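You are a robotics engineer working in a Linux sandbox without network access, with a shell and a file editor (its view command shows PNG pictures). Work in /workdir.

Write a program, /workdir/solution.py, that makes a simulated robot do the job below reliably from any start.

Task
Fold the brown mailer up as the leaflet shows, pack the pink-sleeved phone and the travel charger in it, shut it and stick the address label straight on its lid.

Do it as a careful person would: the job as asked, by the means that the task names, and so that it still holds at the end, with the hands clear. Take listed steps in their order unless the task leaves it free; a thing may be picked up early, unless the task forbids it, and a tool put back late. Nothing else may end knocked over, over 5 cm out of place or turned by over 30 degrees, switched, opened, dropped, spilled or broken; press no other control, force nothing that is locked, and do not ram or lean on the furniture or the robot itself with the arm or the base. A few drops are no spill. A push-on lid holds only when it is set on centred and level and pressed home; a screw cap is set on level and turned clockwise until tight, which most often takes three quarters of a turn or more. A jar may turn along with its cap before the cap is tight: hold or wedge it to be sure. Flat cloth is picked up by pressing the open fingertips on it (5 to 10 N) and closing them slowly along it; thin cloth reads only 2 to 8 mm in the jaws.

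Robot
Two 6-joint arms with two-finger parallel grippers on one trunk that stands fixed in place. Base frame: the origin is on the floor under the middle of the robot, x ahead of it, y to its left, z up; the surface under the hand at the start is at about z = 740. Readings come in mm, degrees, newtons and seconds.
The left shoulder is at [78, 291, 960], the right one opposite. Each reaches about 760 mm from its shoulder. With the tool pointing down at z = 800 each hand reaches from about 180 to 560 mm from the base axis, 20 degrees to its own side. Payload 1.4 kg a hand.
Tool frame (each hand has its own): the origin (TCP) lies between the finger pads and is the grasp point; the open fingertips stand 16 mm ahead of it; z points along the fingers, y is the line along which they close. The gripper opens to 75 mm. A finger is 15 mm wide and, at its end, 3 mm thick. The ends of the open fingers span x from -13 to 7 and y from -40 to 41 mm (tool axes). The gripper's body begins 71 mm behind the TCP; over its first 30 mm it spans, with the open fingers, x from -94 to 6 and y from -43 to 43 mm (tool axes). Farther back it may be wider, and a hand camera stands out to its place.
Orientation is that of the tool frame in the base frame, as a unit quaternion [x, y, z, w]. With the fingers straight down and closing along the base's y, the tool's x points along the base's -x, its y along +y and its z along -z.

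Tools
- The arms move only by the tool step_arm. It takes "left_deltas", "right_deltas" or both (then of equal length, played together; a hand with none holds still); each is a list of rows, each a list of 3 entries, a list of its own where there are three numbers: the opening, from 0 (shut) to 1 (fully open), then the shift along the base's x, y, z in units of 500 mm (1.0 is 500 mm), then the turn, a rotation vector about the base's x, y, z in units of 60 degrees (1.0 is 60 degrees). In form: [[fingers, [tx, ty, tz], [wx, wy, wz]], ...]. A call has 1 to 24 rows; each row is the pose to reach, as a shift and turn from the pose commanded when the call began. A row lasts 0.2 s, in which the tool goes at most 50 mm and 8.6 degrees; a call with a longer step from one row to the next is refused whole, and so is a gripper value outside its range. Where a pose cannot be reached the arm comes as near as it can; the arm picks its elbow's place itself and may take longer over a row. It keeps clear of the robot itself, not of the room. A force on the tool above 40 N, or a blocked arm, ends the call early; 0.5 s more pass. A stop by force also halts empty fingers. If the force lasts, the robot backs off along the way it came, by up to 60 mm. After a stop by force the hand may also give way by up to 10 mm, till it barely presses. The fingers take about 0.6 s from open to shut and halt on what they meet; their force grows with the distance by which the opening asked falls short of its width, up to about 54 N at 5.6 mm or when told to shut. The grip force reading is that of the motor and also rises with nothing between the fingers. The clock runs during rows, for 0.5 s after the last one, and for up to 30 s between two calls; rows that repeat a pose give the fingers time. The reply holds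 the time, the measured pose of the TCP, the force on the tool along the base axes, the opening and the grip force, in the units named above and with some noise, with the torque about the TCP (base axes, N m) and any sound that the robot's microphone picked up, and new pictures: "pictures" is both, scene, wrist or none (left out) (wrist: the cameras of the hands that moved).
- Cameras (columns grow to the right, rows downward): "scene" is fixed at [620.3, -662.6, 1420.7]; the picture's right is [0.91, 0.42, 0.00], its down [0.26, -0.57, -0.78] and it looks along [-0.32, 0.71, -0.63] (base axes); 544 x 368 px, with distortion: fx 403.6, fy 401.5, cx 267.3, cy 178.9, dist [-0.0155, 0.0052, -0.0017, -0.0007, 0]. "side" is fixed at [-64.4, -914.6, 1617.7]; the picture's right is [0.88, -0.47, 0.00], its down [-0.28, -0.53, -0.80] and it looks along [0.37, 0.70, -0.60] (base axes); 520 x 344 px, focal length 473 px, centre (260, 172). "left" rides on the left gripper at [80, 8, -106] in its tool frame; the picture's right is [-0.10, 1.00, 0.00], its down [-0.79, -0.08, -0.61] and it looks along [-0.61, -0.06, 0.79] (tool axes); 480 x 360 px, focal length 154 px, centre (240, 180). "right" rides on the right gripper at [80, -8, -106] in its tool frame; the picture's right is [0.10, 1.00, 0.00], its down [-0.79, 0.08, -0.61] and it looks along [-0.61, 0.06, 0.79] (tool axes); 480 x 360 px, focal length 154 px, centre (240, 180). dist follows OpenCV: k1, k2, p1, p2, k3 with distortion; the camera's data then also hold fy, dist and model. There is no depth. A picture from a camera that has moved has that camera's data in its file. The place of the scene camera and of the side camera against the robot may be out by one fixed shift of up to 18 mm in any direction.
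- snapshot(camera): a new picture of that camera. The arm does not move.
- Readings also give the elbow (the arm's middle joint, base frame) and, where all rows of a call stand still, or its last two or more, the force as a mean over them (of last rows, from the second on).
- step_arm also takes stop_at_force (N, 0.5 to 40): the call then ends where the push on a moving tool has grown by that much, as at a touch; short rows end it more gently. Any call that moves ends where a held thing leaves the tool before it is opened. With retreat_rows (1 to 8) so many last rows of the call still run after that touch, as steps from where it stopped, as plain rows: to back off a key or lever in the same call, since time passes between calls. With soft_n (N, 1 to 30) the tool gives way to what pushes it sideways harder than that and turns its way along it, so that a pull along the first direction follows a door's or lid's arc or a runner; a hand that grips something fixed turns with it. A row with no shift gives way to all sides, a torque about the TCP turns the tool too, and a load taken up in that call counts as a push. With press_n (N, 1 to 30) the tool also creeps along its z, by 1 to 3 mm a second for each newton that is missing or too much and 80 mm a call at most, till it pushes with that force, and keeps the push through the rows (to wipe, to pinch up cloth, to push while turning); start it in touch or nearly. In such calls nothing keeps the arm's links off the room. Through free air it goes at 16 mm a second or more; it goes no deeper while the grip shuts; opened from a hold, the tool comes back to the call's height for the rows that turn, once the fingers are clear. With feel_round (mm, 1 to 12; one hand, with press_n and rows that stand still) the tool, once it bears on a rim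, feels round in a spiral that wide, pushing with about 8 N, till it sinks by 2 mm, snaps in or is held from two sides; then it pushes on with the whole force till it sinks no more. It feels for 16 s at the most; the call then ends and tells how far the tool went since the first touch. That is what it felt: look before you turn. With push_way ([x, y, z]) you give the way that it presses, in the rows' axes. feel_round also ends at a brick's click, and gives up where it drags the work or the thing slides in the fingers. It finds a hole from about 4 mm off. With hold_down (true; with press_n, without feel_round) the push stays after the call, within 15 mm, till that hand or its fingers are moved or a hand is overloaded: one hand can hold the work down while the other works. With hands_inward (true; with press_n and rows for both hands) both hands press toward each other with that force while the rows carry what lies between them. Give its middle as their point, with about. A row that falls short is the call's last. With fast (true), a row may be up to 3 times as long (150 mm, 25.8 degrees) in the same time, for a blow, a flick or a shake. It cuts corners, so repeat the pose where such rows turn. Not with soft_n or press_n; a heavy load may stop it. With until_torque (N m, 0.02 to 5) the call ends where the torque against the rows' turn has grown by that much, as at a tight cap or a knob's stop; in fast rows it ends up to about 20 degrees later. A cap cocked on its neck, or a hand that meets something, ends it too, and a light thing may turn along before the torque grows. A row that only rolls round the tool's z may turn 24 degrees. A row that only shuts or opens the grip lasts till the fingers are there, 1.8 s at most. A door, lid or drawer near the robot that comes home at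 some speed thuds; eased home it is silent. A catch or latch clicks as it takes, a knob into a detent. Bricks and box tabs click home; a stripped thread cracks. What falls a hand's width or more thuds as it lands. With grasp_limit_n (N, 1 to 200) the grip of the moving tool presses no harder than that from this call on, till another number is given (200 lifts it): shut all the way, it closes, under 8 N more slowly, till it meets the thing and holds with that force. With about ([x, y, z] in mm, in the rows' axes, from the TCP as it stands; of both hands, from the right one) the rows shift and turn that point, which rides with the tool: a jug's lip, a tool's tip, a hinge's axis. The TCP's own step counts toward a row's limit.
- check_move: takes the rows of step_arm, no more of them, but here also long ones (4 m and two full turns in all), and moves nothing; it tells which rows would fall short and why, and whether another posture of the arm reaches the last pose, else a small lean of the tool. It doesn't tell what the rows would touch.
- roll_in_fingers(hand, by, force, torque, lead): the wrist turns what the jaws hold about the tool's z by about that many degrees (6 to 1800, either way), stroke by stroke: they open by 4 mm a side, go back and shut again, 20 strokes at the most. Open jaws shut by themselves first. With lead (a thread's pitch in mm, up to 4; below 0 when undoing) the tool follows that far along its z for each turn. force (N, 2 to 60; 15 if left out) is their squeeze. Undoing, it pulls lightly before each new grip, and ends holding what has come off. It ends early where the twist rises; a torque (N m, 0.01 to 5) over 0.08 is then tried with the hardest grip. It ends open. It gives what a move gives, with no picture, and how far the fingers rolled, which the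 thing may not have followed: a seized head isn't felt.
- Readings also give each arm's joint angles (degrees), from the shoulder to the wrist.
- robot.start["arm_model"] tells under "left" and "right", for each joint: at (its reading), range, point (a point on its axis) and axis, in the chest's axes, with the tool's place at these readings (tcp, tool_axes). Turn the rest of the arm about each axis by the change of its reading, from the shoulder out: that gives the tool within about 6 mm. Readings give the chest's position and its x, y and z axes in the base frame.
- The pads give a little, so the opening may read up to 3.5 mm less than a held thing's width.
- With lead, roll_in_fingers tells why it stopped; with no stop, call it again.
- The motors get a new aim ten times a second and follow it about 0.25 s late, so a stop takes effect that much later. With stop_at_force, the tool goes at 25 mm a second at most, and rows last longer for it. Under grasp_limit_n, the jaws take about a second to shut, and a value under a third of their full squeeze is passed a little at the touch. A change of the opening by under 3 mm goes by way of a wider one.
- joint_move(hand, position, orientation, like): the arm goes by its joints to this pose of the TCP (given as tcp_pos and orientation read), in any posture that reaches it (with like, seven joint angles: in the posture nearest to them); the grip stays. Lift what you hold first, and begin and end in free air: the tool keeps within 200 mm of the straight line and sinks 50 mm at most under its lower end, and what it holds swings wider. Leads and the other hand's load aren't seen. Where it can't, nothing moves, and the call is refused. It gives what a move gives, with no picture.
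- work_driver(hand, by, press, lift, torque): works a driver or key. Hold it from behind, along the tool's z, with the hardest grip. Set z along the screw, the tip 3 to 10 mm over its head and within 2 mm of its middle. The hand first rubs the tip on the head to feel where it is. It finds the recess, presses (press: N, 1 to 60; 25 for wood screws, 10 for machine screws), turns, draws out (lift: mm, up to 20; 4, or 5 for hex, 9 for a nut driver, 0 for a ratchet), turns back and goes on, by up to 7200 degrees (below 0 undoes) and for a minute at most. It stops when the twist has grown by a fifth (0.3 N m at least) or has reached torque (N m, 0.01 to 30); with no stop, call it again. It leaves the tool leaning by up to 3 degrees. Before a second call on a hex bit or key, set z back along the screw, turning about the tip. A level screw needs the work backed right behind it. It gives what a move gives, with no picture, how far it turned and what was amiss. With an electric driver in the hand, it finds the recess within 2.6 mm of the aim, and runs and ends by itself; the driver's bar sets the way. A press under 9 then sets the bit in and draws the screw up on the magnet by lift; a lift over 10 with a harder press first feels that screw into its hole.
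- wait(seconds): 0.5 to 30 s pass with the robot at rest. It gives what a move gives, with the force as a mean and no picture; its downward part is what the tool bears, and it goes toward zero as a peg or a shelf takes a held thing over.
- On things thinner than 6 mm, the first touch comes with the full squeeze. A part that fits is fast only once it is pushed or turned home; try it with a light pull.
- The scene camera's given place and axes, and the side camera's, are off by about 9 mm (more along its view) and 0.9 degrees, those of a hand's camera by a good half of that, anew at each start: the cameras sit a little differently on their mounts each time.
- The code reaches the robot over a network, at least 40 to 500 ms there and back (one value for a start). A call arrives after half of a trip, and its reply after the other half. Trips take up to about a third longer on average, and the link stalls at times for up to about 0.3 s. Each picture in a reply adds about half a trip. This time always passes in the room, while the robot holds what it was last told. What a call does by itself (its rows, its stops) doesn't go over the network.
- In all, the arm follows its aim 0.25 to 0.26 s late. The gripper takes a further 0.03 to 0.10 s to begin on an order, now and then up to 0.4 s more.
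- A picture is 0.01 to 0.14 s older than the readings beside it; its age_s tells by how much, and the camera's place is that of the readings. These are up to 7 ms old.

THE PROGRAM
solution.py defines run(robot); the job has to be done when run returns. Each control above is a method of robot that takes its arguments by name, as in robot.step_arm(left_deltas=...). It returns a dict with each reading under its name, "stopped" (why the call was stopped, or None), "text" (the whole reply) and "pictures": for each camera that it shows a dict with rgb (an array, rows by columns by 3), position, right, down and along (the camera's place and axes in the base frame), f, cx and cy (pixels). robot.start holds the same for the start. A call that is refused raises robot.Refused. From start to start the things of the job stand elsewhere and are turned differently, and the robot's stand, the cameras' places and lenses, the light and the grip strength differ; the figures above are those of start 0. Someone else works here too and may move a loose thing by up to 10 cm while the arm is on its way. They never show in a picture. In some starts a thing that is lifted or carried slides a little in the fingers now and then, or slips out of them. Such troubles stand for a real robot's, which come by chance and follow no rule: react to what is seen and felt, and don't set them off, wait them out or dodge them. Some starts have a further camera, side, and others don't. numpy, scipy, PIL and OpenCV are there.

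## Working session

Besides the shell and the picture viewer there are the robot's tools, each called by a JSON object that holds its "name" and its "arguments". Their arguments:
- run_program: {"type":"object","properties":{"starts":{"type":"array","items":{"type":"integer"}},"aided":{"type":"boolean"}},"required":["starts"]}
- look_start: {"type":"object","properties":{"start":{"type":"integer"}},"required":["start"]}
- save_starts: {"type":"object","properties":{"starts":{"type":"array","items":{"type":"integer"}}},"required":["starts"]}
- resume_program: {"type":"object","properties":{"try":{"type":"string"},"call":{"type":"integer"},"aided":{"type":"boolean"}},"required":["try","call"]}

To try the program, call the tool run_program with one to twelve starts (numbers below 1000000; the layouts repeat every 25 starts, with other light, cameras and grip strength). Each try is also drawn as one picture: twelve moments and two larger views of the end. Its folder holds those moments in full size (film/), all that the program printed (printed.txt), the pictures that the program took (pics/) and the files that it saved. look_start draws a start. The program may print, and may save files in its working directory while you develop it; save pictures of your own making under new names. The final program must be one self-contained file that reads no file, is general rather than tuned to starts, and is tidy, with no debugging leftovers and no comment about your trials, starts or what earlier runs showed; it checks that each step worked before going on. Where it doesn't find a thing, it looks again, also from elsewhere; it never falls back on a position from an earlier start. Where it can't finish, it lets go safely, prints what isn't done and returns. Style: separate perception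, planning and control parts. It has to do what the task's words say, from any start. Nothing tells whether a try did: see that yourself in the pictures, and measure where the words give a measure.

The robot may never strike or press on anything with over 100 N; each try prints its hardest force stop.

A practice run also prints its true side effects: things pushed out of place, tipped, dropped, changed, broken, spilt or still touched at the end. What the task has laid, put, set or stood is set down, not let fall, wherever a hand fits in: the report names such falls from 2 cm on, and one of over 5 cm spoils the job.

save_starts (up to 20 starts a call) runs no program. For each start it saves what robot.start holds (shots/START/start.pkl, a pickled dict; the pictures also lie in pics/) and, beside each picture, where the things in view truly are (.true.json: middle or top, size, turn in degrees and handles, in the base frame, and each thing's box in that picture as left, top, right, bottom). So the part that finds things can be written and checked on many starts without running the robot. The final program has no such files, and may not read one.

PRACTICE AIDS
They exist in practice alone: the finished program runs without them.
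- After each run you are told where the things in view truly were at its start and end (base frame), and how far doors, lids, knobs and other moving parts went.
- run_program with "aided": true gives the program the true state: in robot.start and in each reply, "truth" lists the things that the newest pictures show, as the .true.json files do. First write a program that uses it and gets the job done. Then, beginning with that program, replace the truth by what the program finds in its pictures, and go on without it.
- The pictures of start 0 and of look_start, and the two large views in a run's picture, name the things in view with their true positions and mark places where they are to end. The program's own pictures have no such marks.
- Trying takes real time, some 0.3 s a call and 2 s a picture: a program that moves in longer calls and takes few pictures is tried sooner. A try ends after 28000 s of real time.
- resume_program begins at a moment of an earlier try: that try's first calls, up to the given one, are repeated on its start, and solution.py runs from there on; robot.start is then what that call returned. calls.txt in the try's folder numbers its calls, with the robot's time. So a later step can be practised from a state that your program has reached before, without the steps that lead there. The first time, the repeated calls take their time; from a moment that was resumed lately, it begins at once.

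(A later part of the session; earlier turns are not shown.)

```bash
cd /workdir && cat src/55_moves.py | sed -n 300,600p
```

```text
        def under(fold, push=0.0, step=10, depth=None, clear=0.0):
            gap, depth = np.interp(fold, (25, 80), (0, OPEN)), depth or np.interp(fold, (20, 80), (20, 24))
            return self.at(side, *edge.behind(fold, turns, depth, clear), *turns, gap=gap, finger=-gap / 2, step=step,
                           push=edge.force(fold, push * np.interp(fold, (20, 70), (0.8, 0)), push))

        def over(total, push, inward=0.0):
            spot = inner_spot(x, np.interp(total, (90, 120), (38, 45)), side_folds(total))
            leans = np.interp(total, (90, 185), (pitch, 24)), np.interp(total, (140, 185), (roll, roll + 3))
            return self.at(side, *spot.point(90, 0, 1), 0, *leans, gap=OPEN, finger=-OPEN / 2 - 1.5, step=8,
                           push=spot.force(90, 0, push) - (inward, 0, 0))

        def behind_outer(fold, push=0.0, step=8, clear=0.0):
            crest, gap = Swing(("outer", 1), x, WALL, ("outer", 1)), np.interp(fold, (55, 90), (OPEN, 52))
            return self.at(side, *crest.behind(fold, turns, 18, clear - FINGER), *turns, gap=gap, finger=gap / 2, step=step,
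                           push=crest.force(fold, 0, push))

        def astride(folds, inward, down):
            total, tip = sum(folds), inner_spot(x, 45, folds).point(folds[0])
            lean = np.interp(total, (185, 225, 255), (roll + 3, 0, -3))
            gap = min(OPEN, span_to_wall(tip, folds[0], lean) + np.interp(total, (185, 225), (8, 0)))
            return self.at(side, *tip, 0, np.interp(total, (185, 215), (24, 18)), lean, gap=gap, finger=-gap / 2, step=6,
                           push=(-inward, 0, -down))

        self.hold(-side, 48, -22, 25 if folds[0] < 35 else 15, (90, 27, -3))
        if folds[2] > 20:
            first = max(25, folds[0] - 6)
            self.travel(side, backed(behind_outer(first, 0, FAST, 4), 45), behind_outer(first, 0, BRISK, 4))
            self.rig.move({name: [behind_outer(a, np.interp(a, (50, 90), (1.2, 2.6))) for a in sweep(first + 6, 90)]})
            tell(self, 'again', name)
            if self.rig[name].lag > 14:
                raise Trouble("the side wall does not come up")
            self.rig.move({name: astride((90, *folds[1:]), 1.6, 0.8)})
            tell(self, 'astride', name)
        else:
            rim = Swing(("inner", 1), 3, INNER, ("outer", 1))
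            if folds[0] < 10 and not any(self.scoop(side, rim, 46, push, 1.3, lambda a: (0, 12 + a / 4, 8), 22) for push in (4.4, 5.4, 6.4)):
                raise Trouble("the side flap slips off the finger")
            rest = rest_angle(40)
            self.travel(side, raised(under(rest - 3, 0, FAST, -5, 12), 15), under(rest - 3, 0, BRISK, clear=8), under(rest - 3))
            self.rig.move({name: [under(a, 1.3 * min(1, (a - rest) / 12)) for a in sweep(rest, 84, 8)]})
            tell(self, 'up', name)
            self.rig.move({name: [over(t, 1.5, 0.2) for t in (95, 110, 125)]})
            tell(self, 'over', name)
            self.rig.move({name: [over(t, 1.6, 0.4) for t in (140, 155, 170, 185)]})
            tell(self, 'level', name)
        holder = self.rig[SIDE_HAND[-side]]
        self.rig.move({holder.name: Stop(holder.goal, None, BRISK, (0, 0, -5))})
        totals = [total for total in (195, 205, 215, 225, 235, 245, 252) if total > 90 + sum(folds[1:])]
        self.rig.move({name: [astride(side_folds(t), 0.5, np.interp(t, (195, 225, 252), (1.8, 1.2, 0))) for t in totals]})
        tell(self, 'near', name)
        if self.rig[name].lag > 22 or self.rig[name].gap > 42:
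            raise Trouble("the side wall does not stand between the fingers")

    def lock_side(self, side):
        """Squeeze the rolled side wall, then stroke down it with a light grip, which draws its tabs into their slots."""
        name = SIDE_HAND[side]
        hand = self.rig[name]

        def pinch(gap, z=24, load=0.0, step=8):
            return self.at(side, EAR_U, -18, z, 0, 19, -1, gap=gap, step=step, push=(0, 0, -load))

        def grip_lightly(gaps):
            for gap in gaps:
                for opening in (17, gap):
                    self.rig.move({name: [pinch(opening)] * 3})
                tell(self, 'light', name)
                print('   grip', gap, hand.gap, hand.grip) #dev
                if hand.grip < 17 and hand.gap < 10:
                    return

        self.rig.move({name: [pinch(14)] + [pinch(4)] * 2})
        tell(self, 'squeezed', name)
        for gaps in 2 * [(8.0, 8.0, 8.4, 8.8), (7.6, 8.0, 8.4, 8.8), (7.2, 7.6, 8.0, 8.4)]:
            grip_lightly(gaps)
            if hand.grip < 30:
                self.rig.move({name: [pinch(None, 5, 16, 6)] * 2})
                tell(self, 'eased', name)
                print('   grip', hand.gap, hand.grip) #dev
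                self.rig.move({name: [pinch(None, 5, 0, 20)] + [pinch(14, 5)] * 2})
                tell(self, 'open', name)
            if self.rig.clicks >= 2:
                break
        self.let_go(side, 26, 70)
        self.mailer.folds.update({(crease, side): 90 for crease in SIDE_CREASES})
        self.park(side)
        self.lift_off(-side)

    def press_home(self, side, along):
        """Press on the top of a side wall, so that its tabs go all the way into their slots."""
        hand = self.rig[SIDE_HAND[side]]

        def stop(above, force=0.0, step=SLOW):
            return self.at(side, HALF_U - 2, along, WALL + CARD + above, 90, 5, -5, gap=0, step=step, push=(0, 0, -force))

        self.travel(side, stop(35, 0, FAST), stop(9, 0, BRISK))
        self.rig.settle(hand.name)
        self.rig.move({hand.name: stop(0, 5, 4)})
        tell(self, 'p5', hand.name)
        if hand.place[2] > hand.goal[2, 3] - 4:
            self.rig.move({hand.name: [stop(0, 18, 10)] * 2})
            tell(self, 'p18', hand.name)
        self.rig.move({hand.name: [stop(0, 0, BRISK), stop(45, 0, BRISK)]})

    def fold_wing(self, side, angle=168):
        """Push a wing round with the shut fingers, so far that it springs back to a right angle."""
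        name, wing = SIDE_HAND[side], ("wing", 1)
        spot = Swing(wing, -66, 38, wing, {"back": 89})

        def stop(fold, push=0.0, step=10, out=0.0, clear=0.0):
            heading = np.interp(fold, (0, 50, 165), (92, 88, 20))
            flank = FINGER * abs(cosd(fold + heading - 90))
            return self.at(side, *spot.point(fold, out, flank + clear), heading, 60, 0, gap=0, step=step,
                           push=spot.force(fold, 0, push))

        self.clamp(-side, "back", 5)
        self.travel(side, stop(0, 0, FAST, 40, 12), stop(0, 0, BRISK, 0, 12), stop(0, 0, BRISK))
        tell(self, 'behind', name)
        for lo, hi in ((0, 40), (40, 90), (90, 140), (140, angle)):
            self.rig.move({name: [stop(a, 2.8 * min(1, a / 10)) for a in sweep(lo, hi)]})
            tell(self, 'wing%d' % hi, name)
        rest = rest_angle(angle)
        self.rig.move({name: [stop(a, 2.8 * max(0, (a - rest) / (angle - rest)), BRISK) for a in sweep(angle, rest - 10, 15)]
                       + [stop(rest - 10, 0, FAST, 0, 35)]})
        self.mailer.folds["wing", side] = rest
        self.park(side)
        self.let_go(-side, 60)

    def crank_tuck(self, side, angle=78):
        """Take the tuck flap between the fingers and turn it forward."""
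        name = SIDE_HAND[side]
        self.clamp(side, "back", 5)

        def stop(fold):
            grip = Swing("tuck", 68, TUCK - 14, "tuck", {"back": np.interp(fold, (0, 20), (89, 86))})
            turns = turns_of(rx(fold - np.interp(fold, (0, 20), (0, 3))) @ rz(90) @ rx(52))
            return self.at(side, *grip.point(fold, 0, -CARD / 2), *turns, gap=0, step=10, push=(0, 0, -1))

        self.rig.move({name: [stop(a) for a in sweep(0, angle)]})
        tell(self, 'tuck', name)
        self.mailer.folds.update(back=86, lid=0, tuck=angle)

    def shut_lid(self, side):
        """Take the tuck flap over from the other hand, lead it inside the front wall and press the lid shut.

        This side's fingertip bears on the flap; the other hand joins in on the lid.
        """
        name, other = SIDE_HAND[side], SIDE_HAND[-side]
        first = self.mailer.folds["tuck"]

        def back(lid):
            return np.interp(lid, (0, 16), (86, 90))

        def on_tuck(lid, tuck, share, lid_share=None, clear=0.0, step=8):
            spot = Swing("tuck", 18, TUCK_SPOT, "tuck", {"back": back(lid), "lid": lid})
            slope = back(lid) + lid + tuck - 180
            lean = np.interp(slope, (-14, 75), (5, 55))
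            turns = turns_of(rx(lean) @ rz(90) @ rx(np.interp(lean, (0, 55), (20, 10))))
            force = tuck_force(lid, tuck, lid_share or 0, share) * (0, lid_share is not None, 1)
            return self.at(side, *spot.point(tuck, 0, clear + 1), *turns, gap=0, step=step, push=spot.frame(tuck)[:3, :3] @ force)

        def on_lid(lid, push, clear=0.0, step=8):
            spot = Swing("lid", 4, 38, "lid", {"back": back(lid)})
            return self.at(-side, *spot.point(lid, 0, 2.5 + clear), 90, 22, 0, gap=0, step=step, push=spot.force(lid, 0, push))

        self.travel(side, on_tuck(0, first, 0, clear=28, step=FAST), on_tuck(0, first, 0, clear=5, step=BRISK))
        self.rig.settle(name)
        self.rig.move({name: on_tuck(0, first, 0.65, 0.35, step=SLOW)})
        tell(self, 'on', name)
        self.let_go(-side, 28)
        self.rig.move({name: [on_tuck(lid, tuck, 1, 1) for lid, tuck in ((3, 84), (7, 90), (16, 96), (26, 98), (36, 99), (44, 100))]})
        tell(self, 'half', name)
        self.mailer.folds.update(back=90, lid=44, tuck=100)
        self.travel(-side, on_lid(44, 0, 35, FAST), on_lid(44, 0, 5, BRISK), on_lid(44, 2.5, 0, SLOW))
        tell(self, 'both', name, other)
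        self.rig.move({name: [on_tuck(46, 108, 1), on_tuck(48, 115, 1)], other: [on_lid(46, 4.5), on_lid(48, 6)]})
        tell(self, 'bent', name, other)
        for lids in ((52, 56), (60, 63), (66, 68)):
            self.rig.move({name: [on_tuck(lid, 113, 0.8) for lid in lids], other: [on_lid(lid, 5.5) for lid in lids]})
            tell(self, 'in%d' % lids[1], name, other)
        self.rig.move({name: [on_tuck(68, 100, 0), backed(on_tuck(68, 100, 0, step=BRISK), 35)]})
        tell(self, 'off', name, other, pic=name)
        self.rig.move({other: [on_lid(lid, 8) for lid in sweep(68, 88)]})
        tell(self, 'down', other)
        self.rig.move({other: [on_lid(92, 14)] * 2})
        tell(self, 'home', other)
        self.rig.move({other: [on_lid(90, 0, 0, BRISK), on_lid(90, 0, 40, BRISK)]})
        self.mailer.folds.update(lid=90, tuck=90)

    def pick(self, thing, grasp):
        """Take the phone or the charger with the left hand and lift it a little."""
        hand = self.rig["left"]

        def stop(rise, gap=None, step=BRISK):
            return Stop(shift(0, 0, rise) @ thing.pose @ grasp, gap, step)

        self.rig.move({hand.name: stop(24, OPEN)})
        self.rig.settle(hand.name)
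        self.rig.move({hand.name: [stop(0, None, SLOW)] + [stop(0, 0)] * 3})
        tell(self, 'grip', 'left')
        self.rig.move({hand.name: stop(30)}, carrying=True)
        if abs(hand.gap - thing.kind.size[1]) > 6:
            raise Trouble(f"the {thing.kind.name} is not in the fingers")

    def put(self, thing, grasp, height):
        """Bring the held thing over from this height and set it down."""
        hand = self.rig["left"]

        def stop(rise, step, force=0.0):
            return Stop(shift(0, 0, rise) @ thing.pose @ grasp, None, step, (0, 0, -force))

        self.rig.move({hand.name: raised(Stop(hand.goal, None, BRISK), max(0, TABLE_Z + height - hand.goal[2, 3]))}, carrying=True)
        self.travel(-1, stop(height - thing.foot - grasp[2, 3], 25), carrying=True)
        self.rig.settle(hand.name)
        self.rig.move({hand.name: stop(10, 8)}, carrying=True)
        tell(self, 'low', 'left')
        self.rig.move({hand.name: stop(0, 3, 2)}, carrying=True)
        tell(self, 'set', 'left')
        here = Stop(hand.pose, None, SLOW)
        self.rig.move({hand.name: [here] + [here._replace(gap=thing.kind.size[1] + 6)] * 3
                       + [raised(here, 25), raised(here._replace(step=BRISK), max(50, height - thing.foot))]})

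    def peel_label(self, label, turns):
        """Pinch the label's free end, from below and above, and draw it off the feeder."""
        def stop(v, z, gap, step=2):
            return Stop(label.pose @ label_stance(v, z, gap, *turns), gap, step)

        self.rig.move({"right": stop(-41, -9, 50, BRISK)})
        self.rig.settle("right")
        self.rig.move({"right": [stop(-34, -11, 50), stop(-29, -8, 50), stop(-26, -2, 50), stop(-23, 4, 50), stop(-20, 9, 40)]})
        self.rig.move({"right": [stop(-20, 9, gap, SLOW) for gap in (32, 24, 16, 8, 0, 0)]})
        tell(self, 'shut', 'right')
        self.rig.move({"right": [stop(-20, 25, 0, 4), stop(-12, 50, 0, 4), stop(0, 85, 0, SLOW)]})

    def lay_label(self, turns, u=LABEL_U, v=0.0):
        """Let the label's far end touch the lid, roll the rest down, pin it with the other hand and slide out."""
        lean, free = 52, 62

        def stop(along, z, gap=0, step=3):
            return Stop(self.mailer.pose @ shift(u, v, LID_TOP) @ label_stance(along, z, gap, lean, *turns), gap, step)

        def pin(z, step, force=0.0):
            return self.at(-1, -LABEL_U, 26, LID_TOP + z, 90, 25, 0, gap=0, step=step, push=(0, 0, -force))

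        self.travel(1, stop(-10, 74, 0, 20), stop(40 - free * sind(lean), free * cosd(lean) + 6, 0, SLOW))
        self.rig.settle("right")
        self.rig.move({"right": [stop(40 - free * cosd(a), free * sind(a)) for a in (38, 30, 22, 14, 9)] + [stop(-20, 6)]})
        tell(self, 'laid', 'right')
        self.travel(-1, pin(30, FAST), pin(5, BRISK), pin(0, SLOW, 5))
        self.rig.move({"right": [stop(-20, 6, gap, SLOW) for gap in (5, 10, 16, 22)]})
        self.rig.move({"right": [stop(-48, 6, 22), stop(-70, 30, 22, 10)]})
        self.park(1)
        self.lift_off(-1, 25)

    def wipe_label(self, u, v):
        """Stroke the label down with the shut fingers, lane by lane, while the other hand holds the mailer."""
        def stop(lane, along, rise=0.0, force=0.0, drag=0.0, step=8):
            return self.at(1, u + lane, v + along, LID_TOP + rise, 0, 20, 15, gap=0, step=step, push=(0, -drag, -force))

        self.hold(-1, 74, 0, 12, (0, 10, 22), LID_TOP)
        self.travel(1, stop(0, 34, 30, step=FAST))
        for lane in (0, -24, 20):
            self.rig.move({"right": [stop(lane, 34, 8), stop(lane, 34, -1, 3.5, step=4), stop(lane, 24, -1, 3.5, 2), stop(lane, -34, -1, 3.5, 2)]})
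            tell(self, 'wiped', 'right')
            self.rig.move({"right": [stop(lane, -34), stop(lane, -34, 10)]})
        self.park(1)
        self.lift_off(-1, 40)

    def swing_box(self, place):
        """Turn the shut mailer to the left between two fingertips, one at its front and one at its back."""
        start = self.mailer.place.copy()

        def stop(side, share, clear=0.0, z=40.0, step=SLOW, force=0.0):
            frame = on_table(*(start + share * (place - start)))
            return Stop(frame @ stance(side, 80, -side * (HALF_V + 7 + clear), z, 90, 14), 0, step, frame[:3, 1] * side * force)

        for side in SIDE_HAND:
            self.travel(side, stop(side, 0, 12, 100, FAST), stop(side, 0, 12, step=BRISK))
        self.rig.move({name: [stop(side, 0)] + [stop(side, share, step=8, force=1.8) for share in np.linspace(0.1, 1, 10)]
                       for side, name in SIDE_HAND.items()})
        tell(self, 'swung', *HANDS)
        self.rig.move({name: [stop(side, 1, 12), stop(side, 1, 12, 100, BRISK)] for side, name in SIDE_HAND.items()})
        self.mailer.place = place
```

```bash
cd /workdir && cat src/50_bench.py && cat src/30_arm.py
```

```text
# ============================================================================ the bench

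class Bench:
    """What is known about the things, how to find them, and how to get a hand about among them."""

    def __init__(self, robot):
        self.rig = Rig(robot)
        self.mailer = Mailer((400, 0, FACING_ROBOT))
        self.things = {}
        self.barred = []        # fingertip poses below which the left hand turned out not to reach
        self.locked = set()     # sides whose walls are pressed home
        self.table = self.feeder = self.scene_pose = None

    def at(self, side, *where, gap=None, step=FAST, push=(0, 0, 0), **turns):
        """A stop for the hand on this side, given in the mailer's frame (see stance)."""
        pose = self.mailer.pose
        force = pose[:3, :3] @ (side * push[0], push[1], push[2])
        return Stop(pose @ stance(side, *where, **turns), gap, step, force)

    def furniture(self):
        """The robot's stand and the room's wall along the table's left edge."""
        return [ROBOT_STAND] + ([block(shift(500, self.table.left + 205, 0), 2000, 400, 2000)] if self.table else [])

    def router(self, side, gap=None):
        hand, other = self.rig[SIDE_HAND[side]], self.rig[SIDE_HAND[-side]]
        slabs = [Slab(frame, PANELS[name].outline, CARD) for name, frame in self.mailer.frames().items()] + self.furniture()
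        if self.feeder is not None:
            slabs.append(block(self.feeder @ shift(0, -12, 0), FEEDER_SIZE[0], FEEDER_SIZE[1] + 24, FEEDER_SIZE[2]))
        return Router(hand, other, slabs, max(hand.gap, gap or 0), rz(FACING_ROBOT)[:3, :3] * (side, 1, 1))

    def travel(self, side, stop, *then, **options):
        """Bring a hand to a stop through free air, round whatever is in the way, and on through further stops."""
        if self.rig[SIDE_HAND[side]].astray:
            self.rig.anchor(SIDE_HAND[side])
        router = self.router(side, stop.gap)
        way = [stop._replace(pose=pose) for pose in router.route(stop.pose)]
        if router.lack > 3: print('   tight route', side, round(router.lack)) #dev
        self.rig.move({SIDE_HAND[side]: way + list(then)}, **options)

    def leeway(self, side, poses):
        """Degrees that the joints have to spare in these fingertip poses; less if furniture is near."""
        hand = self.rig[SIDE_HAND[side]]
        q, least = hand.plan, np.inf
        for pose in poses:
            q, miss = hand.arm.reach(pose, q)
            if miss > 1:
                return -np.inf
            centres, radii = balls(hand.arm, q, OPEN)
            room = min(np.min(slab.distance(centres) - radii) for slab in self.furniture())
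            least = min(least, np.abs(q - hand.arm.limits).min(), room + 8)
        return least

    def park(self, *sides, y=None):
        """Bring hands to where they see the mailer and are out of its way, as it lies or once it lies at y."""
        y = np.clip(self.mailer.place[1] if y is None else y, -60, 170)
        for side in sides:
            pose = on_table(400, y, FACING_ROBOT) @ stance(side, 210, -40, 150, 10, 5, 10)
            hand = self.rig[SIDE_HAND[side]]
            if hand.astray or np.abs(difference(pose, hand.goal)).max() > 20:
                self.travel(side, Stop(pose))

    def back_off(self):
        """After trouble: let go of the card and draw both hands back, up and apart.

        Fingers that press on the base go straight up, so as not to bend the walls round them.
        """
        def let_go(side, here):
            return [here] + [here._replace(gap=None if inside[side] else max(self.rig[SIDE_HAND[side]].gap, 26))] * 2

        def withdraw(side, here):
            return raised(here, 70) if inside[side] else backed(here, 30)

        def part(side, here):
            return here._replace(pose=shift(0, -25 * side, 50) @ here.pose)

        inside = {side: self.rig[name].gap < 1.2 and np.all(np.abs(apply(inv(self.mailer.pose), self.rig[name].place)) < (85, 45, 20))
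                  for side, name in SIDE_HAND.items()}
        for stage in (let_go, withdraw, part):
            for side, name in SIDE_HAND.items():
                with suppress(Trouble):
                    self.rig.move({name: stage(side, Stop(self.rig[name].pose, None, BRISK))})
        for name in HANDS:
            self.rig.anchor(name)

    def lookouts(self, side):
        """Views of one hand's half of the table from one place after another."""
        for x, out, pitch in LOOKOUTS:
            self.travel(side, Stop(on_table(x, 0, FACING_ROBOT) @ stance(side, out, 0, 240, 0, pitch), OPEN))
            yield self.rig.look(SIDE_HAND[side])

    def search(self, kind, views=()):
        """Find the phone, the charger or the label in these views, or else from the lookouts."""
        side = 1 if kind is LABEL else -1
        for view in chain(views, self.lookouts(side), self.lookouts(-side)):
            fit = find_thing(view, kind)
            if fit:
                self.things[kind] = fit.model
                print('   found', kind.name, fit.model.place, fit.inliers, round(fit.score, 2)) #dev
                return fit.model
        raise Trouble(f"the {kind.name} is nowhere to be seen")

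    def search_mailer(self):
        """Find the mailer wherever it lies: with the fixed camera, or else from the lookouts."""
        scene = self.rig.look("scene")
        if self.scene_pose is not None:
            scene.pose, scene.slack = self.scene_pose, scene.slack / 10
        for view in chain([scene], self.lookouts(-1), self.lookouts(1)):
            fit = find_mailer(view, self.mailer)
            if fit:
                self.mailer = fit.model
                print('   found mailer', view.name, fit.model.place, fit.inliers) #dev
                return
        raise Trouble("the mailer is nowhere to be seen")

    def inspect(self, *choices):
        """Look at the mailer from both sides: where it lies, and which of each list of folds it shows."""
        for _ in range(3):
            self.park(-1, 1)
            views = [self.rig.look(name) for name in HANDS]
            fit = read_mailer(views, self.mailer, choices)
            tell_fit(self, fit) #dev
            if fit.inliers > 90 and fit.share > 0.7:
                self.mailer = fit.model
                return views
            self.search_mailer()
        raise Trouble("the mailer does not look as it should")

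    def note_feeder(self, label):
        self.feeder = on_table(*label.place) @ shift(0, FEEDER_BEHIND, 0)

    def survey(self):
        """Find the things, learn each arm's errors from its views of the flat blank, and map the table."""
        x, out, pitch = LOOKOUTS[0]
        self.rig.move({name: Stop(on_table(x, 0, FACING_ROBOT) @ stance(side, out, 0, 240, 0, pitch), OPEN)
                       for side, name in SIDE_HAND.items()})
        for _ in range(3):
            self.search_mailer()
            views = self.calibrate(1) + self.calibrate(-1)
            self.centre_on_arms(views)
            high = [next(self.lookouts(side)) for side in SIDE_HAND]
            fits = [Fit([view], self.mailer, (10, 10, 3)) for view in high]
            print('   check', [(f.model.place - self.mailer.place, f.inliers) for f in fits]) #dev
            if all(fit.inliers > 80 and np.abs(fit.model.place - self.mailer.place).max() < 5 for fit in fits):
                break
        else:
            raise Trouble("the arms' views of the blank do not agree")
        self.note_feeder(self.search(LABEL, high[1:]))
        goods = [self.search(kind, high[:1]) for kind in (PHONE, CHARGER)]
        scene = self.rig.look("scene")
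        if align(scene, self.mailer) is not None:
            self.scene_pose = scene.pose
            views.append(scene)
        self.table = Table(views + high, self.mailer, goods)

    def calibrate(self, side):
        """Learn one arm's errors from its views of the flat blank; returns those views."""
        hand, sightings = self.rig[SIDE_HAND[side]], []

        def sight(view):
            covariance = align(view, self.mailer) if view.name == hand.name else None
            if covariance is not None:
                sightings.append((view.q, view.read, view, covariance))
            return view

        overviews = map(sight, self.lookouts(side))
        if self.feeder is None:
            self.note_feeder(self.search(LABEL, overviews))
        else:
            next(overviews)
        middle = on_table(400, np.clip(work_line(self.feeder), -40, 50), FACING_ROBOT)
        for where in CALIBRATION_STANCES:
            self.travel(side, Stop(middle @ stance(side, *where), OPEN))
            sight(self.rig.look(hand.name))
        views = [view for _, _, view, _ in sightings]
        if len(views) >= 5:
            misses = hand.arm.calibrate(sightings, find_fingertips(views))
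            hand.goal = hand.arm.tip(hand.plan)
            print('   misses', misses, hand.arm.errors) #dev
        self.travel(side, Stop(on_table(340, 0, FACING_ROBOT) @ stance(side, 210, 0, 240, 0, 14)))
        return views

    def centre_on_arms(self, views):
        """Shift all that is known so that the arms, not the fixed camera, stand where they are said to."""
        offset = np.mean([hand.arm.errors[6:8] for hand in self.rig.hands.values()], axis=0)
        back = shift(*-offset, 0)
        self.mailer.place[:2] -= offset
        self.feeder = back @ self.feeder
        for hand in self.rig.hands.values():
            hand.arm.set_errors(hand.arm.errors - np.r_[np.zeros(6), offset, np.zeros(10)])
            hand.goal = back @ hand.goal
        for view in views:
            view.pose = back @ view.pose


# ============================================================================ arm control

JOINTS = [0, 1, 3, 4, 5, 6]                                     # the third reading is a fixed joint
COMPLIANCE = np.array([0.72, 0.72, 0.72, 5.4, 5.4, 5.4])        # motor control, degrees per N m
FLEX = np.array([0.05, 0.05, 0.05, 0.75, 0.75, 0.75])           # beyond the motor, degrees per N m
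SAG = np.array([0.0, 0.13, 0.05, 0.9, 0.85, 0.0])               # the same under the gripper's own weight
FRICTION = np.array([0.18, 0.45, 0.42, 0.28, 0.3, 0.3])         # degrees by which a joint trails
TIP = shift(4.5, 0, 17.5)                                       # between the fingertips, in the tool frame
OPEN = 75.0
FAST, BRISK, SLOW = 40.0, 15.0, 5.0                             # mm per row

Stop = namedtuple("Stop", "pose gap step push", defaults=(None, FAST, (0, 0, 0)))
Stop.__doc__ = "A fingertip pose to reach, the opening, the pace, and the force (N) to exert there."


class Trouble(Exception):
    """A step did not go as planned."""


class OutOfReach(Trouble):
    """A hand could not get to a pose."""


def raised(stop, height):
    return stop._replace(pose=shift(0, 0, height) @ stop.pose)


def backed(stop, distance):
    """The stop moved back along the fingers."""
    return stop._replace(pose=stop.pose @ shift(0, 0, -distance))


def blend(a, b, share):
    pose = turn(share * turn_of(b @ inv(a))) @ a
    pose[:3, 3] = a[:3, 3] + share * (b[:3, 3] - a[:3, 3])
    return pose


def difference(a, b):
    """Shift and turn that lead from pose b to pose a."""
    return np.concatenate([a[:3, 3] - b[:3, 3], turn_of(a @ inv(b))])


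class Arm:
    """Kinematics of one arm, both as its motors read them and as calibrated."""

    SLACK = np.array([3.0] * 6 + [20, 20, 6, 0.4, 1.2, 1.5] + [5, 5, 6, 0.5, 0.4, 0.4])

    def __init__(self, hand, start):
        model = start["arm_model"][hand]
        chest = shift(*start["chest position"])
        chest[:3, :3] = Rotation.from_matrix(np.transpose(start["chest axes"])).as_matrix()
        self.hand = hand
        self.zero = np.array(model["at"])[JOINTS]
        self.limits = np.array(model["range"])[JOINTS].T
        self.points = apply(chest, np.array(model["point"])[JOINTS])
        self.axes = unit(np.array(model["axis"])[JOINTS]) @ chest[:3, :3].T
        self.tool = shift(*model["tcp"])
        self.tool[:3, :3] = Rotation.from_matrix(np.transpose(model["tool_axes"])).as_matrix()
        self.tool = chest @ self.tool
        self.set_errors(np.zeros(18))

    def set_errors(self, errors):
        """Joint offsets, the error of the arm's foot and that of the camera's mount."""
        self.errors = errors
        self.foot = nudge(errors[6:12], self.points[0])
        self.mount = nudge(errors[12:], np.zeros(3))

    def chain(self, q):
        """Tool pose as read, with each joint's place and axis."""
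        pose, points, axes = np.eye(4), np.empty((6, 3)), np.empty((6, 3))
        for k in range(6):
            points[k], axes[k] = pose[:3, :3] @ self.points[k] + pose[:3, 3], pose[:3, :3] @ self.axes[k]
            step = turn(self.axes[k] * (q[k] - self.zero[k]))
            step[:3, 3] = self.points[k] - step[:3, :3] @ self.points[k]
            pose = pose @ step
        return pose @ self.tool, points, axes

    def levers(self, q):
        """Joint torques (N m) per newton on the fingertip, one row for each joint."""
        pose, points, axes = self.chain(q)
        return np.cross(axes, (pose @ TIP)[:3, 3] - points) / 1000

    def tip(self, q, load=0.0):
        """True fingertip pose at these motor angles, with `load` as outer torques on the joints."""
        pose, points, axes = self.chain(q)
        weight = np.cross(axes, apply(pose, (0, 0, -80)) - points)[:, 2] * -0.008
        return self.foot @ self.chain(q + self.errors[:6] + SAG * weight + FLEX * load)[0] @ TIP

    def camera(self, q, read, load=0.0):
        """True pose of the hand's camera, given its pose as read."""
        return self.tip(q, load) @ inv(self.chain(q)[0] @ TIP) @ read @ self.mount

    def solve(self, goal, q, forward=None):
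        """Motor angles near q that give this fingertip pose, and how far they miss it."""
        forward = forward or self.tip
        for _ in range(25):
            miss = difference(goal, forward(q))
            if np.abs(miss).max() < 0.05:
                break
            pose, points, axes = self.chain(q)
            slope = np.vstack([np.radians(np.cross(axes, (pose @ TIP)[:3, 3] - points)).T, axes.T])
            change = np.linalg.solve(slope.T @ slope + 0.002 * np.eye(6), slope.T @ miss)
            q = np.clip(q + change * min(1, 30 / np.abs(change).max()), *self.limits)
        return q, np.abs(miss).max()

    def reach(self, goal, q):
        """Like solve, but with the wrist free to turn the other way round."""
        seeds = [q] + [np.r_[q[:3], 30, 90, roll] for roll in (-90, 0, 90)]
        for seed in seeds:
            found, miss = self.solve(goal, seed)
            if miss < 1:
                break
        return found, miss

    def calibrate(self, sightings, fingertips):
        """Fit the errors to camera poses found in pictures and to the fingertips seen in them.

        A sighting is (motor angles, camera pose as read, view with the pose found, its covariance).
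        """
        q, read, view, _ = sightings[0]
        nominal = inv(self.chain(q)[0]) @ read
        floor = np.diag([0.6 ** 2] * 3 + [0.2 ** 2] * 3)
        weights = [np.linalg.cholesky(np.linalg.inv(cover + floor)).T for *_, cover in sightings]

        def misses(errors):
            self.set_errors(errors)
            out = []
            for (q, read, view, _), weight in zip(sightings, weights):
                change = view.pose @ inv(self.camera(q, read))
                out.append(weight @ np.concatenate([apply(change, view.pivot) - view.pivot, turn_of(change)]))
            return np.array(out)

        def residuals(errors):
            seen = misses(errors).ravel()
            tips = (view.project(SEEN_FINGERTIPS, nominal @ self.mount) - fingertips) / 0.5
            return np.concatenate([seen, tips.ravel(), errors / self.SLACK])

        errors = self.errors
        for loss in ("soft_l1", "cauchy"):
            errors = least_squares(residuals, errors, loss=loss, f_scale=2.0, x_scale=self.SLACK, ftol=1e-4).x
        return np.sqrt(np.mean(misses(errors) ** 2, axis=1))


class Hand:
    """What one arm was told and what it reads."""

    def __init__(self, name, start):
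        self.name, self.arm = name, Arm(name, start)
        self.read(start)
        self.opening = self.gap
        self.forget_aim()

    def read(self, reply):
        pose = shift(*reply[f"{self.name}_tcp_pos"])
        pose[:3, :3] = Rotation.from_quat(reply[f"{self.name}_orientation"]).as_matrix()
        q = np.array(reply[f"{self.name}_joint angles"])[JOINTS]
        self.q = self.arm.solve(pose @ TIP, q, lambda a: self.arm.chain(a)[0] @ TIP)[0]
        self.gap, self.grip = reply[f"{self.name}_finger_gap"], reply[f"{self.name}_grip_force"]

    def forget_aim(self):
        """Take the motors' aim to be where they stand, which is only roughly so."""
        self.aim, self.plan, self.lead, self.trim = self.q.copy(), self.q.copy(), np.zeros(6), np.zeros(6)
        self.goal, self.push, self.astray = self.arm.tip(self.q), np.zeros(3), True

    @property
    def load(self):
        """Outer torques on the joints."""
        return (self.q - self.aim + FRICTION * self.lead + self.trim) / COMPLIANCE

    @property
    def pose(self):
        return self.arm.tip(self.q, self.load)

    @property
    def place(self):
        return self.pose[:3, 3]

    @property
    def lag(self):
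        return np.linalg.norm(self.place - self.goal[:3, 3])

    @property
    def force(self):
        """Force that the fingertip exerts, from how far the joints trail their aim."""
        weight = COMPLIANCE / FRICTION
        return -np.linalg.lstsq(self.arm.levers(self.q) * weight[:, None], self.load * weight, rcond=None)[0]

    def rows(self, stops):
        """Aims and openings, row by row, that lead through these stops."""
        rows, goal, push, plan, lead, opening = [], self.goal, self.push, self.plan, self.lead, self.opening
        if any(stop.step >= FAST for stop in stops):
            self.trim = np.zeros(6)
        for stop in stops:
            way = difference(stop.pose, goal)
            travel = np.linalg.norm(way[:3]) + 4 * np.linalg.norm(stop.push - push)
            count = int(max(1, np.ceil(travel / stop.step), np.ceil(np.linalg.norm(way[3:]) / 7)))
            for share in np.arange(1, count + 1) / count:
                force = push + share * (stop.push - push)
                torque = self.arm.levers(plan) @ force
                q, miss = self.arm.solve(blend(goal, stop.pose, share), plan, lambda a: self.arm.tip(a, -torque))
                if miss > 3:
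                    raise Trouble(f"the {self.name} hand cannot reach {np.round(stop.pose[:3, 3])}")
                lead, plan = np.clip(lead + (q - plan) / 0.1, -1, 1), q
                aim = np.clip(q + FRICTION * lead + self.trim + COMPLIANCE * torque, *self.arm.limits)
                gap = opening if stop.gap is None else opening + share * (stop.gap - opening)
                strain = np.linalg.norm(difference(self.arm.chain(aim)[0], self.arm.chain(q)[0])[:3])
                straining = strain > 75 and np.linalg.norm(stop.push) > np.linalg.norm(push)
                rows += self.bridge(rows[-1][0] if rows else self.aim, aim, gap, SLOW if straining else 48)
            goal, push, opening = stop.pose, np.array(stop.push, float), rows[-1][1]
        return rows, (goal, push, plan, lead)

    def bridge(self, last, aim, gap, stride):
        """Rows that lead from one aim to the next in steps that the robot accepts."""
        leap = difference(self.arm.chain(aim)[0], self.arm.chain(last)[0])
        parts = int(max(np.linalg.norm(leap[:3]) / stride, np.linalg.norm(leap[3:]) / 8.3)) + 1
        return [(last + (aim - last) * (k + 1) / parts, gap) for k in range(parts)]

    def resume(self, rows):
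        """Rows that take up these again after a halt, which put the motors' aim where they stand."""
        self.aim, self.astray = self.q.copy(), True
        return self.bridge(self.aim, *rows[0], SLOW) + rows[1:]

    def deltas(self, rows):
        start = self.arm.chain(self.aim)[0]
        ways = [difference(self.arm.chain(aim)[0], start) for aim, _ in rows]
        return [[float(np.clip(gap / OPEN, 0, 1)), (way[:3] / 500).tolist(), (way[3:] / 60).tolist()]
                for way, (_, gap) in zip(ways, rows)]


class Rig:
    """Both hands and the cameras."""

    def __init__(self, robot):
        self.robot = robot
        self.hands = {name: Hand(name, robot.start) for name in HANDS}
        self.clicks = 0

    def __getitem__(self, name):
        return self.hands[name]

    def _take(self, reply):
        for hand in self.hands.values():
            hand.read(reply)
        self.clicks += reply["text"].count("click")
        return reply

    def move(self, paths, carrying=False):
        """Lead each hand named in `paths` through its stop or list of stops."""
        plans = {name: self[name].rows([s] if isinstance(s, Stop) else s) for name, s in paths.items()}
        tracks = {name: rows for name, (rows, _) in plans.items()}
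        while tracks:
            tracks = self._play(tracks, carrying)
        for name, (_, end) in plans.items():
            hand = self[name]
            hand.goal, hand.push, hand.plan, hand.lead = end

    def _play(self, tracks, carrying):
        """Run as many rows as one call takes and return the rest.

        Both arms halt when something leaves the fingers. That is trouble only while carrying.
        """
        count = min(24, max(map(len, tracks.values())))
        part = {name: (rows + rows[-1:] * count)[:count] for name, rows in tracks.items()}
        try:
            reply = self._take(self.robot.step_arm(**{f"{name}_deltas": self[name].deltas(rows) for name, rows in part.items()}))
        except self.robot.Refused as refusal:
            raise Trouble(f"a move was refused: {refusal}") from refusal
        for name, rows in part.items():
            self[name].aim, self[name].opening = rows[-1]
        lost = re.search(r"row (\d+).*held thing left", reply["text"])
        if lost and not carrying:
            rest = {name: rows[int(lost.group(1)):] or rows[-1:] for name, rows in tracks.items()}
            return {name: hand.resume(rest.get(name, [(hand.aim, hand.opening)])) for name, hand in self.hands.items()}
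        if reply["stopped"] or "short" in reply["text"] or "reach" in reply["text"]:
            for name in HANDS if reply["stopped"] else part:
                self[name].forget_aim()
            raise Trouble(reply["stopped"]) if reply["stopped"] else OutOfReach("a hand fell short of its goal")
        return {name: rows[count:] for name, rows in tracks.items() if rows[count:]}

    def anchor(self, name):
        """In free air: give the motors an aim that is known exactly."""
        hand = self[name]
        pose = hand.arm.chain(hand.q)[0]
        with suppress(self.robot.Refused):
            reply = self.robot.joint_move(hand=name, position=pose[:3, 3].tolist(),
                                          orientation=Rotation.from_matrix(pose[:3, :3]).as_quat().tolist())
            hand.forget_aim()
            hand.astray = False
            self._take(reply)

    def settle(self, *names, within=1.2):
        """In free air: make up for what the joints' friction left undone."""
        for _ in range(3):
            off = [self[name] for name in names if self[name].lag > within]
            for hand in off:
                short = hand.plan - hand.q
                onward = (hand.aim - hand.q) * np.sign(short) > 0.6 * FRICTION
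                needed = np.abs(short) > 0.06
                hand.trim = np.where(needed, np.where(onward, hand.trim + short, 0), hand.trim)
                hand.lead = np.where(needed & ~onward, np.sign(short), hand.lead)
            if off:
                self.move({hand.name: Stop(hand.goal, step=SLOW) for hand in off})

    def look(self, name):
        """A new picture of one camera, or None if the robot has no such camera."""
        try:
            picture = self.robot.snapshot(camera=name)["pictures"][name]
        except self.robot.Refused:
            return None
        view = View(name, picture)
        if name in HANDS:
            hand = self[name]
            view.read, view.q = view.pose, hand.q
            view.pose = hand.arm.camera(hand.q, view.read, hand.load)
            view.pivot, view.slack = hand.place, np.array([1.2] * 3 + [0.3] * 3)
        return view
```

```bash
cd /workdir && cat t73.py && python3 t73.py 082 2>&1 | tail -80
```

```text
import sys,glob,pickle
for d in sorted(glob.glob(f'runs/{int(sys.argv[1]):03d}_start*')):
    L=pickle.load(open(d+'/log.pkl','rb'));old=None;s=d[14:]+':';k=0
    for e in L:
        for t in e['o'].get('truth') or []:
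            if t['name']=='address label':
                c=t['centre']
                if old is None: old=c0=c
                if c!=old and k<5: s+=' #%d%s(%.0f,%.0f,%.0f) g%.1f N%.0f'%(e['n'],e['tag'],c[0]-c0[0],c[1]-c0[1],c[2]-c0[2],e['o'].get('right_finger_gap',-1),e['o'].get('right_grip_force',-1));k+=1
                old=c
    print(s)
0: #492home(6,0,12) g40.1 N0 #494shut(9,0,62) g0.4 N55 #496shut(95,327,36) g0.4 N54 #497shut(95,327,12) g0.4 N54 #498shut(97,330,13) g0.4 N54
12: #529home(5,-1,12) g40.0 N0 #530home(-1,0,15) g0.2 N56 #531shut(3,-3,69) g0.2 N55 #533shut(117,343,56) g0.2 N56 #534shut(62,467,15) g0.2 N56
33: #439home(6,1,12) g39.7 N0 #440home(5,1,12) g0.4 N53 #441shut(7,0,63) g0.5 N54 #443shut(-38,336,28) g0.5 N53 #444shut(-36,337,10) g0.5 N54
39: #448home(5,0,14) g40.0 N0 #449home(1,-1,16) g0.5 N50 #450shut(5,-3,74) g0.5 N50 #452shut(128,331,59) g0.5 N51 #453shut(86,438,17) g0.5 N50
40: #466home(10,-5,12) g39.6 N0 #467home(7,-6,12) g0.3 N53 #468shut(6,-4,63) g0.3 N52 #469shut(7,-4,64) g-1.0 N-1 #470shut(54,274,13) g0.3 N53
42: #473home(3,1,14) g40.3 N0 #474home(2,1,16) g0.5 N50 #475shut(5,3,70) g0.5 N50 #477shut(67,288,25) g0.5 N50 #478shut(68,290,16) g0.5 N50
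43: #439home(5,-3,13) g40.1 N0 #440home(6,-4,12) g0.4 N58 #441shut(7,-2,63) g0.4 N58 #443shut(6,382,41) g0.4 N58 #444shut(0,393,11) g0.4 N57
44: #468home(7,0,12) g40.0 N0 #469home(8,0,13) g0.3 N53 #470shut(8,1,61) g0.3 N53 #472shut(126,327,51) g0.3 N53 #473shut(113,356,13) g0.3 N52
45: #421home(8,-1,14) g40.4 N0 #422home(26,-1,0) g0.1 N42
47: #564home(11,-2,13) g40.2 N0 #565home(8,-3,13) g0.6 N26 #566shut(7,-2,62) g0.6 N26 #568shut(151,311,57) g0.6 N25 #569shut(138,355,14) g0.6 N25
6: #465swung(4,0,14) g40.0 N0 #466swung(3,1,15) g0.4 N54 #467shut(6,-2,69) g0.4 N54 #469shut(-12,433,48) g0.4 N54 #470shut(-26,449,17) g0.4 N54
7: #588swung(7,4,13) g39.6 N0 #589swung(8,5,13) g0.2 N50 #590shut(6,-1,64) g0.2 N50 #592shut(183,286,38) g0.2 N49 #593shut(184,288,14) g0.2 N50
```

```bash
cd /workdir && ls runs/082_start45/ runs/082_start45/pics | tail -50; grep -n "label" runs/082_start45/log.txt | head -40; sed -n 1,221p src/40_plan.py | grep -n -A12 "def label_stance"
```

```text
635_right.json
635_right.png
637_right.json
637_right.png
640_right.json
640_right.png
648_right.json
648_right.png
650_right.json
650_right.png
653_right.json
653_right.png
661_right.json
661_right.png
673_left.json
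673_left.png
674_right.json
674_right.png
676_right.json
676_right.png
679_right.json
679_right.png
687_right.json
687_right.png
689_right.json
689_right.png
692_right.json
692_right.png
700_right.json
700_right.png
703_right.json
703_right.png
706_right.json
706_right.png
713_right.json
713_right.png
715_right.json
715_right.png
718_right.json
718_right.png
726_right.json
726_right.png
737_left.json
737_left.png
738_right.json
738_right.png
750_left.json
750_left.png
751_right.json
751_right.png
3:   found label [ 414.7 -409.4  -90. ] 80 1.69
7:   found label [ 415.7 -408.9  -90.4] 80 1.74
190:== lay the label on the lid t=1071
191:   found label [ 416.1 -408.6  -90.6] 79 1.65
192:   label turns (25, 90, 0) 13.075335808035831
193:   again label [-1.4 -2.2 -0.1] 80 1.0 1.0
195:   found label [ 440.7 -408.7  -87.7] 80 1.29
196:   label turns (25, 90, 0) 10.354657307806889
197:   again label [-0.2 -3.4 -0.6] 79 0.99 0.99
199:   found label [ 439.7 -410.   -88.2] 80 1.31
200:   label turns (25, 90, 0) 10.771093966336437
201:   again label [ 0.9 -2.3 -0. ] 79 0.99 0.99
203:   found label [ 440.5 -409.   -87.8] 80 1.3
204:   label turns (25, 90, 0) 10.372588901496584
205:   again label [-0.1 -3.3 -0.4] 79 0.99 0.99
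207:trying again: the label does not come off the feeder
209:   label on lid [20.  0.  0.] 0 0.0
210:   found label [ 440.9 -409.3  -87.9] 80 1.29
211:   label turns (25, 90, 0) 10.504301771637742
212:   again label [-0.5 -2.8 -0.5] 79 0.99 0.99
214:   found label [ 440.6 -409.7  -88. ] 80 1.3
215:   label turns (25, 90, 0) 10.552679780246422
216:   again label [-0.3 -2.5 -0.3] 79 0.99 0.99
218:   found label [ 440.6 -408.6  -87.9] 80 1.28
219:   label turns (25, 90, 0) 10.601427134017001
220:   again label [-0.4 -3.4 -0.5] 79 0.99 0.99
222:   found label [ 440.5 -408.8  -87.8] 80 1.3
223:   label turns (25, 90, 0) 10.440920999691102
224:   again label [-0.6 -3.4 -0.5] 79 0.99 0.99
226:trying again: the label does not come off the feeder
228:   label on lid [20.  0.  0.] 0 0.0
229:could not lay the label on the lid: the label is not on the lid
231:   found label [ 440.  -409.1  -87.8] 80 1.3
232:   label turns (25, 90, 0) 10.434973256864694
233:   again label [ 0.4 -3.3 -0.5] 78 0.97 0.97
235:   found label [ 440.9 -409.3  -87.5] 80 1.29
236:   label turns (25, 90, 0) 9.980845141276902
237:   again label [-0.7 -3.1 -0.8] 78 0.97 0.97
239:   found label [ 441.  -408.7  -88. ] 80 1.28
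240:   label turns (25, 90, 0) 10.760661601471512
23:def label_stance(v, z, gap, lean, heading, pitch):
24-    """Fingertip pose that leans toward -v and has the tip of its lower finger at (v, z)."""
25-    return shift(0, v, z) @ rx(lean) @ shift(0, gap / 2, 0) @ stance(1, 0, 0, 0, heading, pitch)
26-
27-
28-LABEL_TURNS = [(25, 90, 0), (20, 90, 0), (25, -90, 0), (16, 90, 0), (25, -90, -15), (16, -90, -15)]
29-
30-
31-def turns_of(pose):
32-    """Heading, pitch and roll (see stance) of a hand turned this way from upright."""
33-    return Rotation.from_matrix(pose[:3, :3]).as_euler("ZXY", degrees=True)
34-
35-
```

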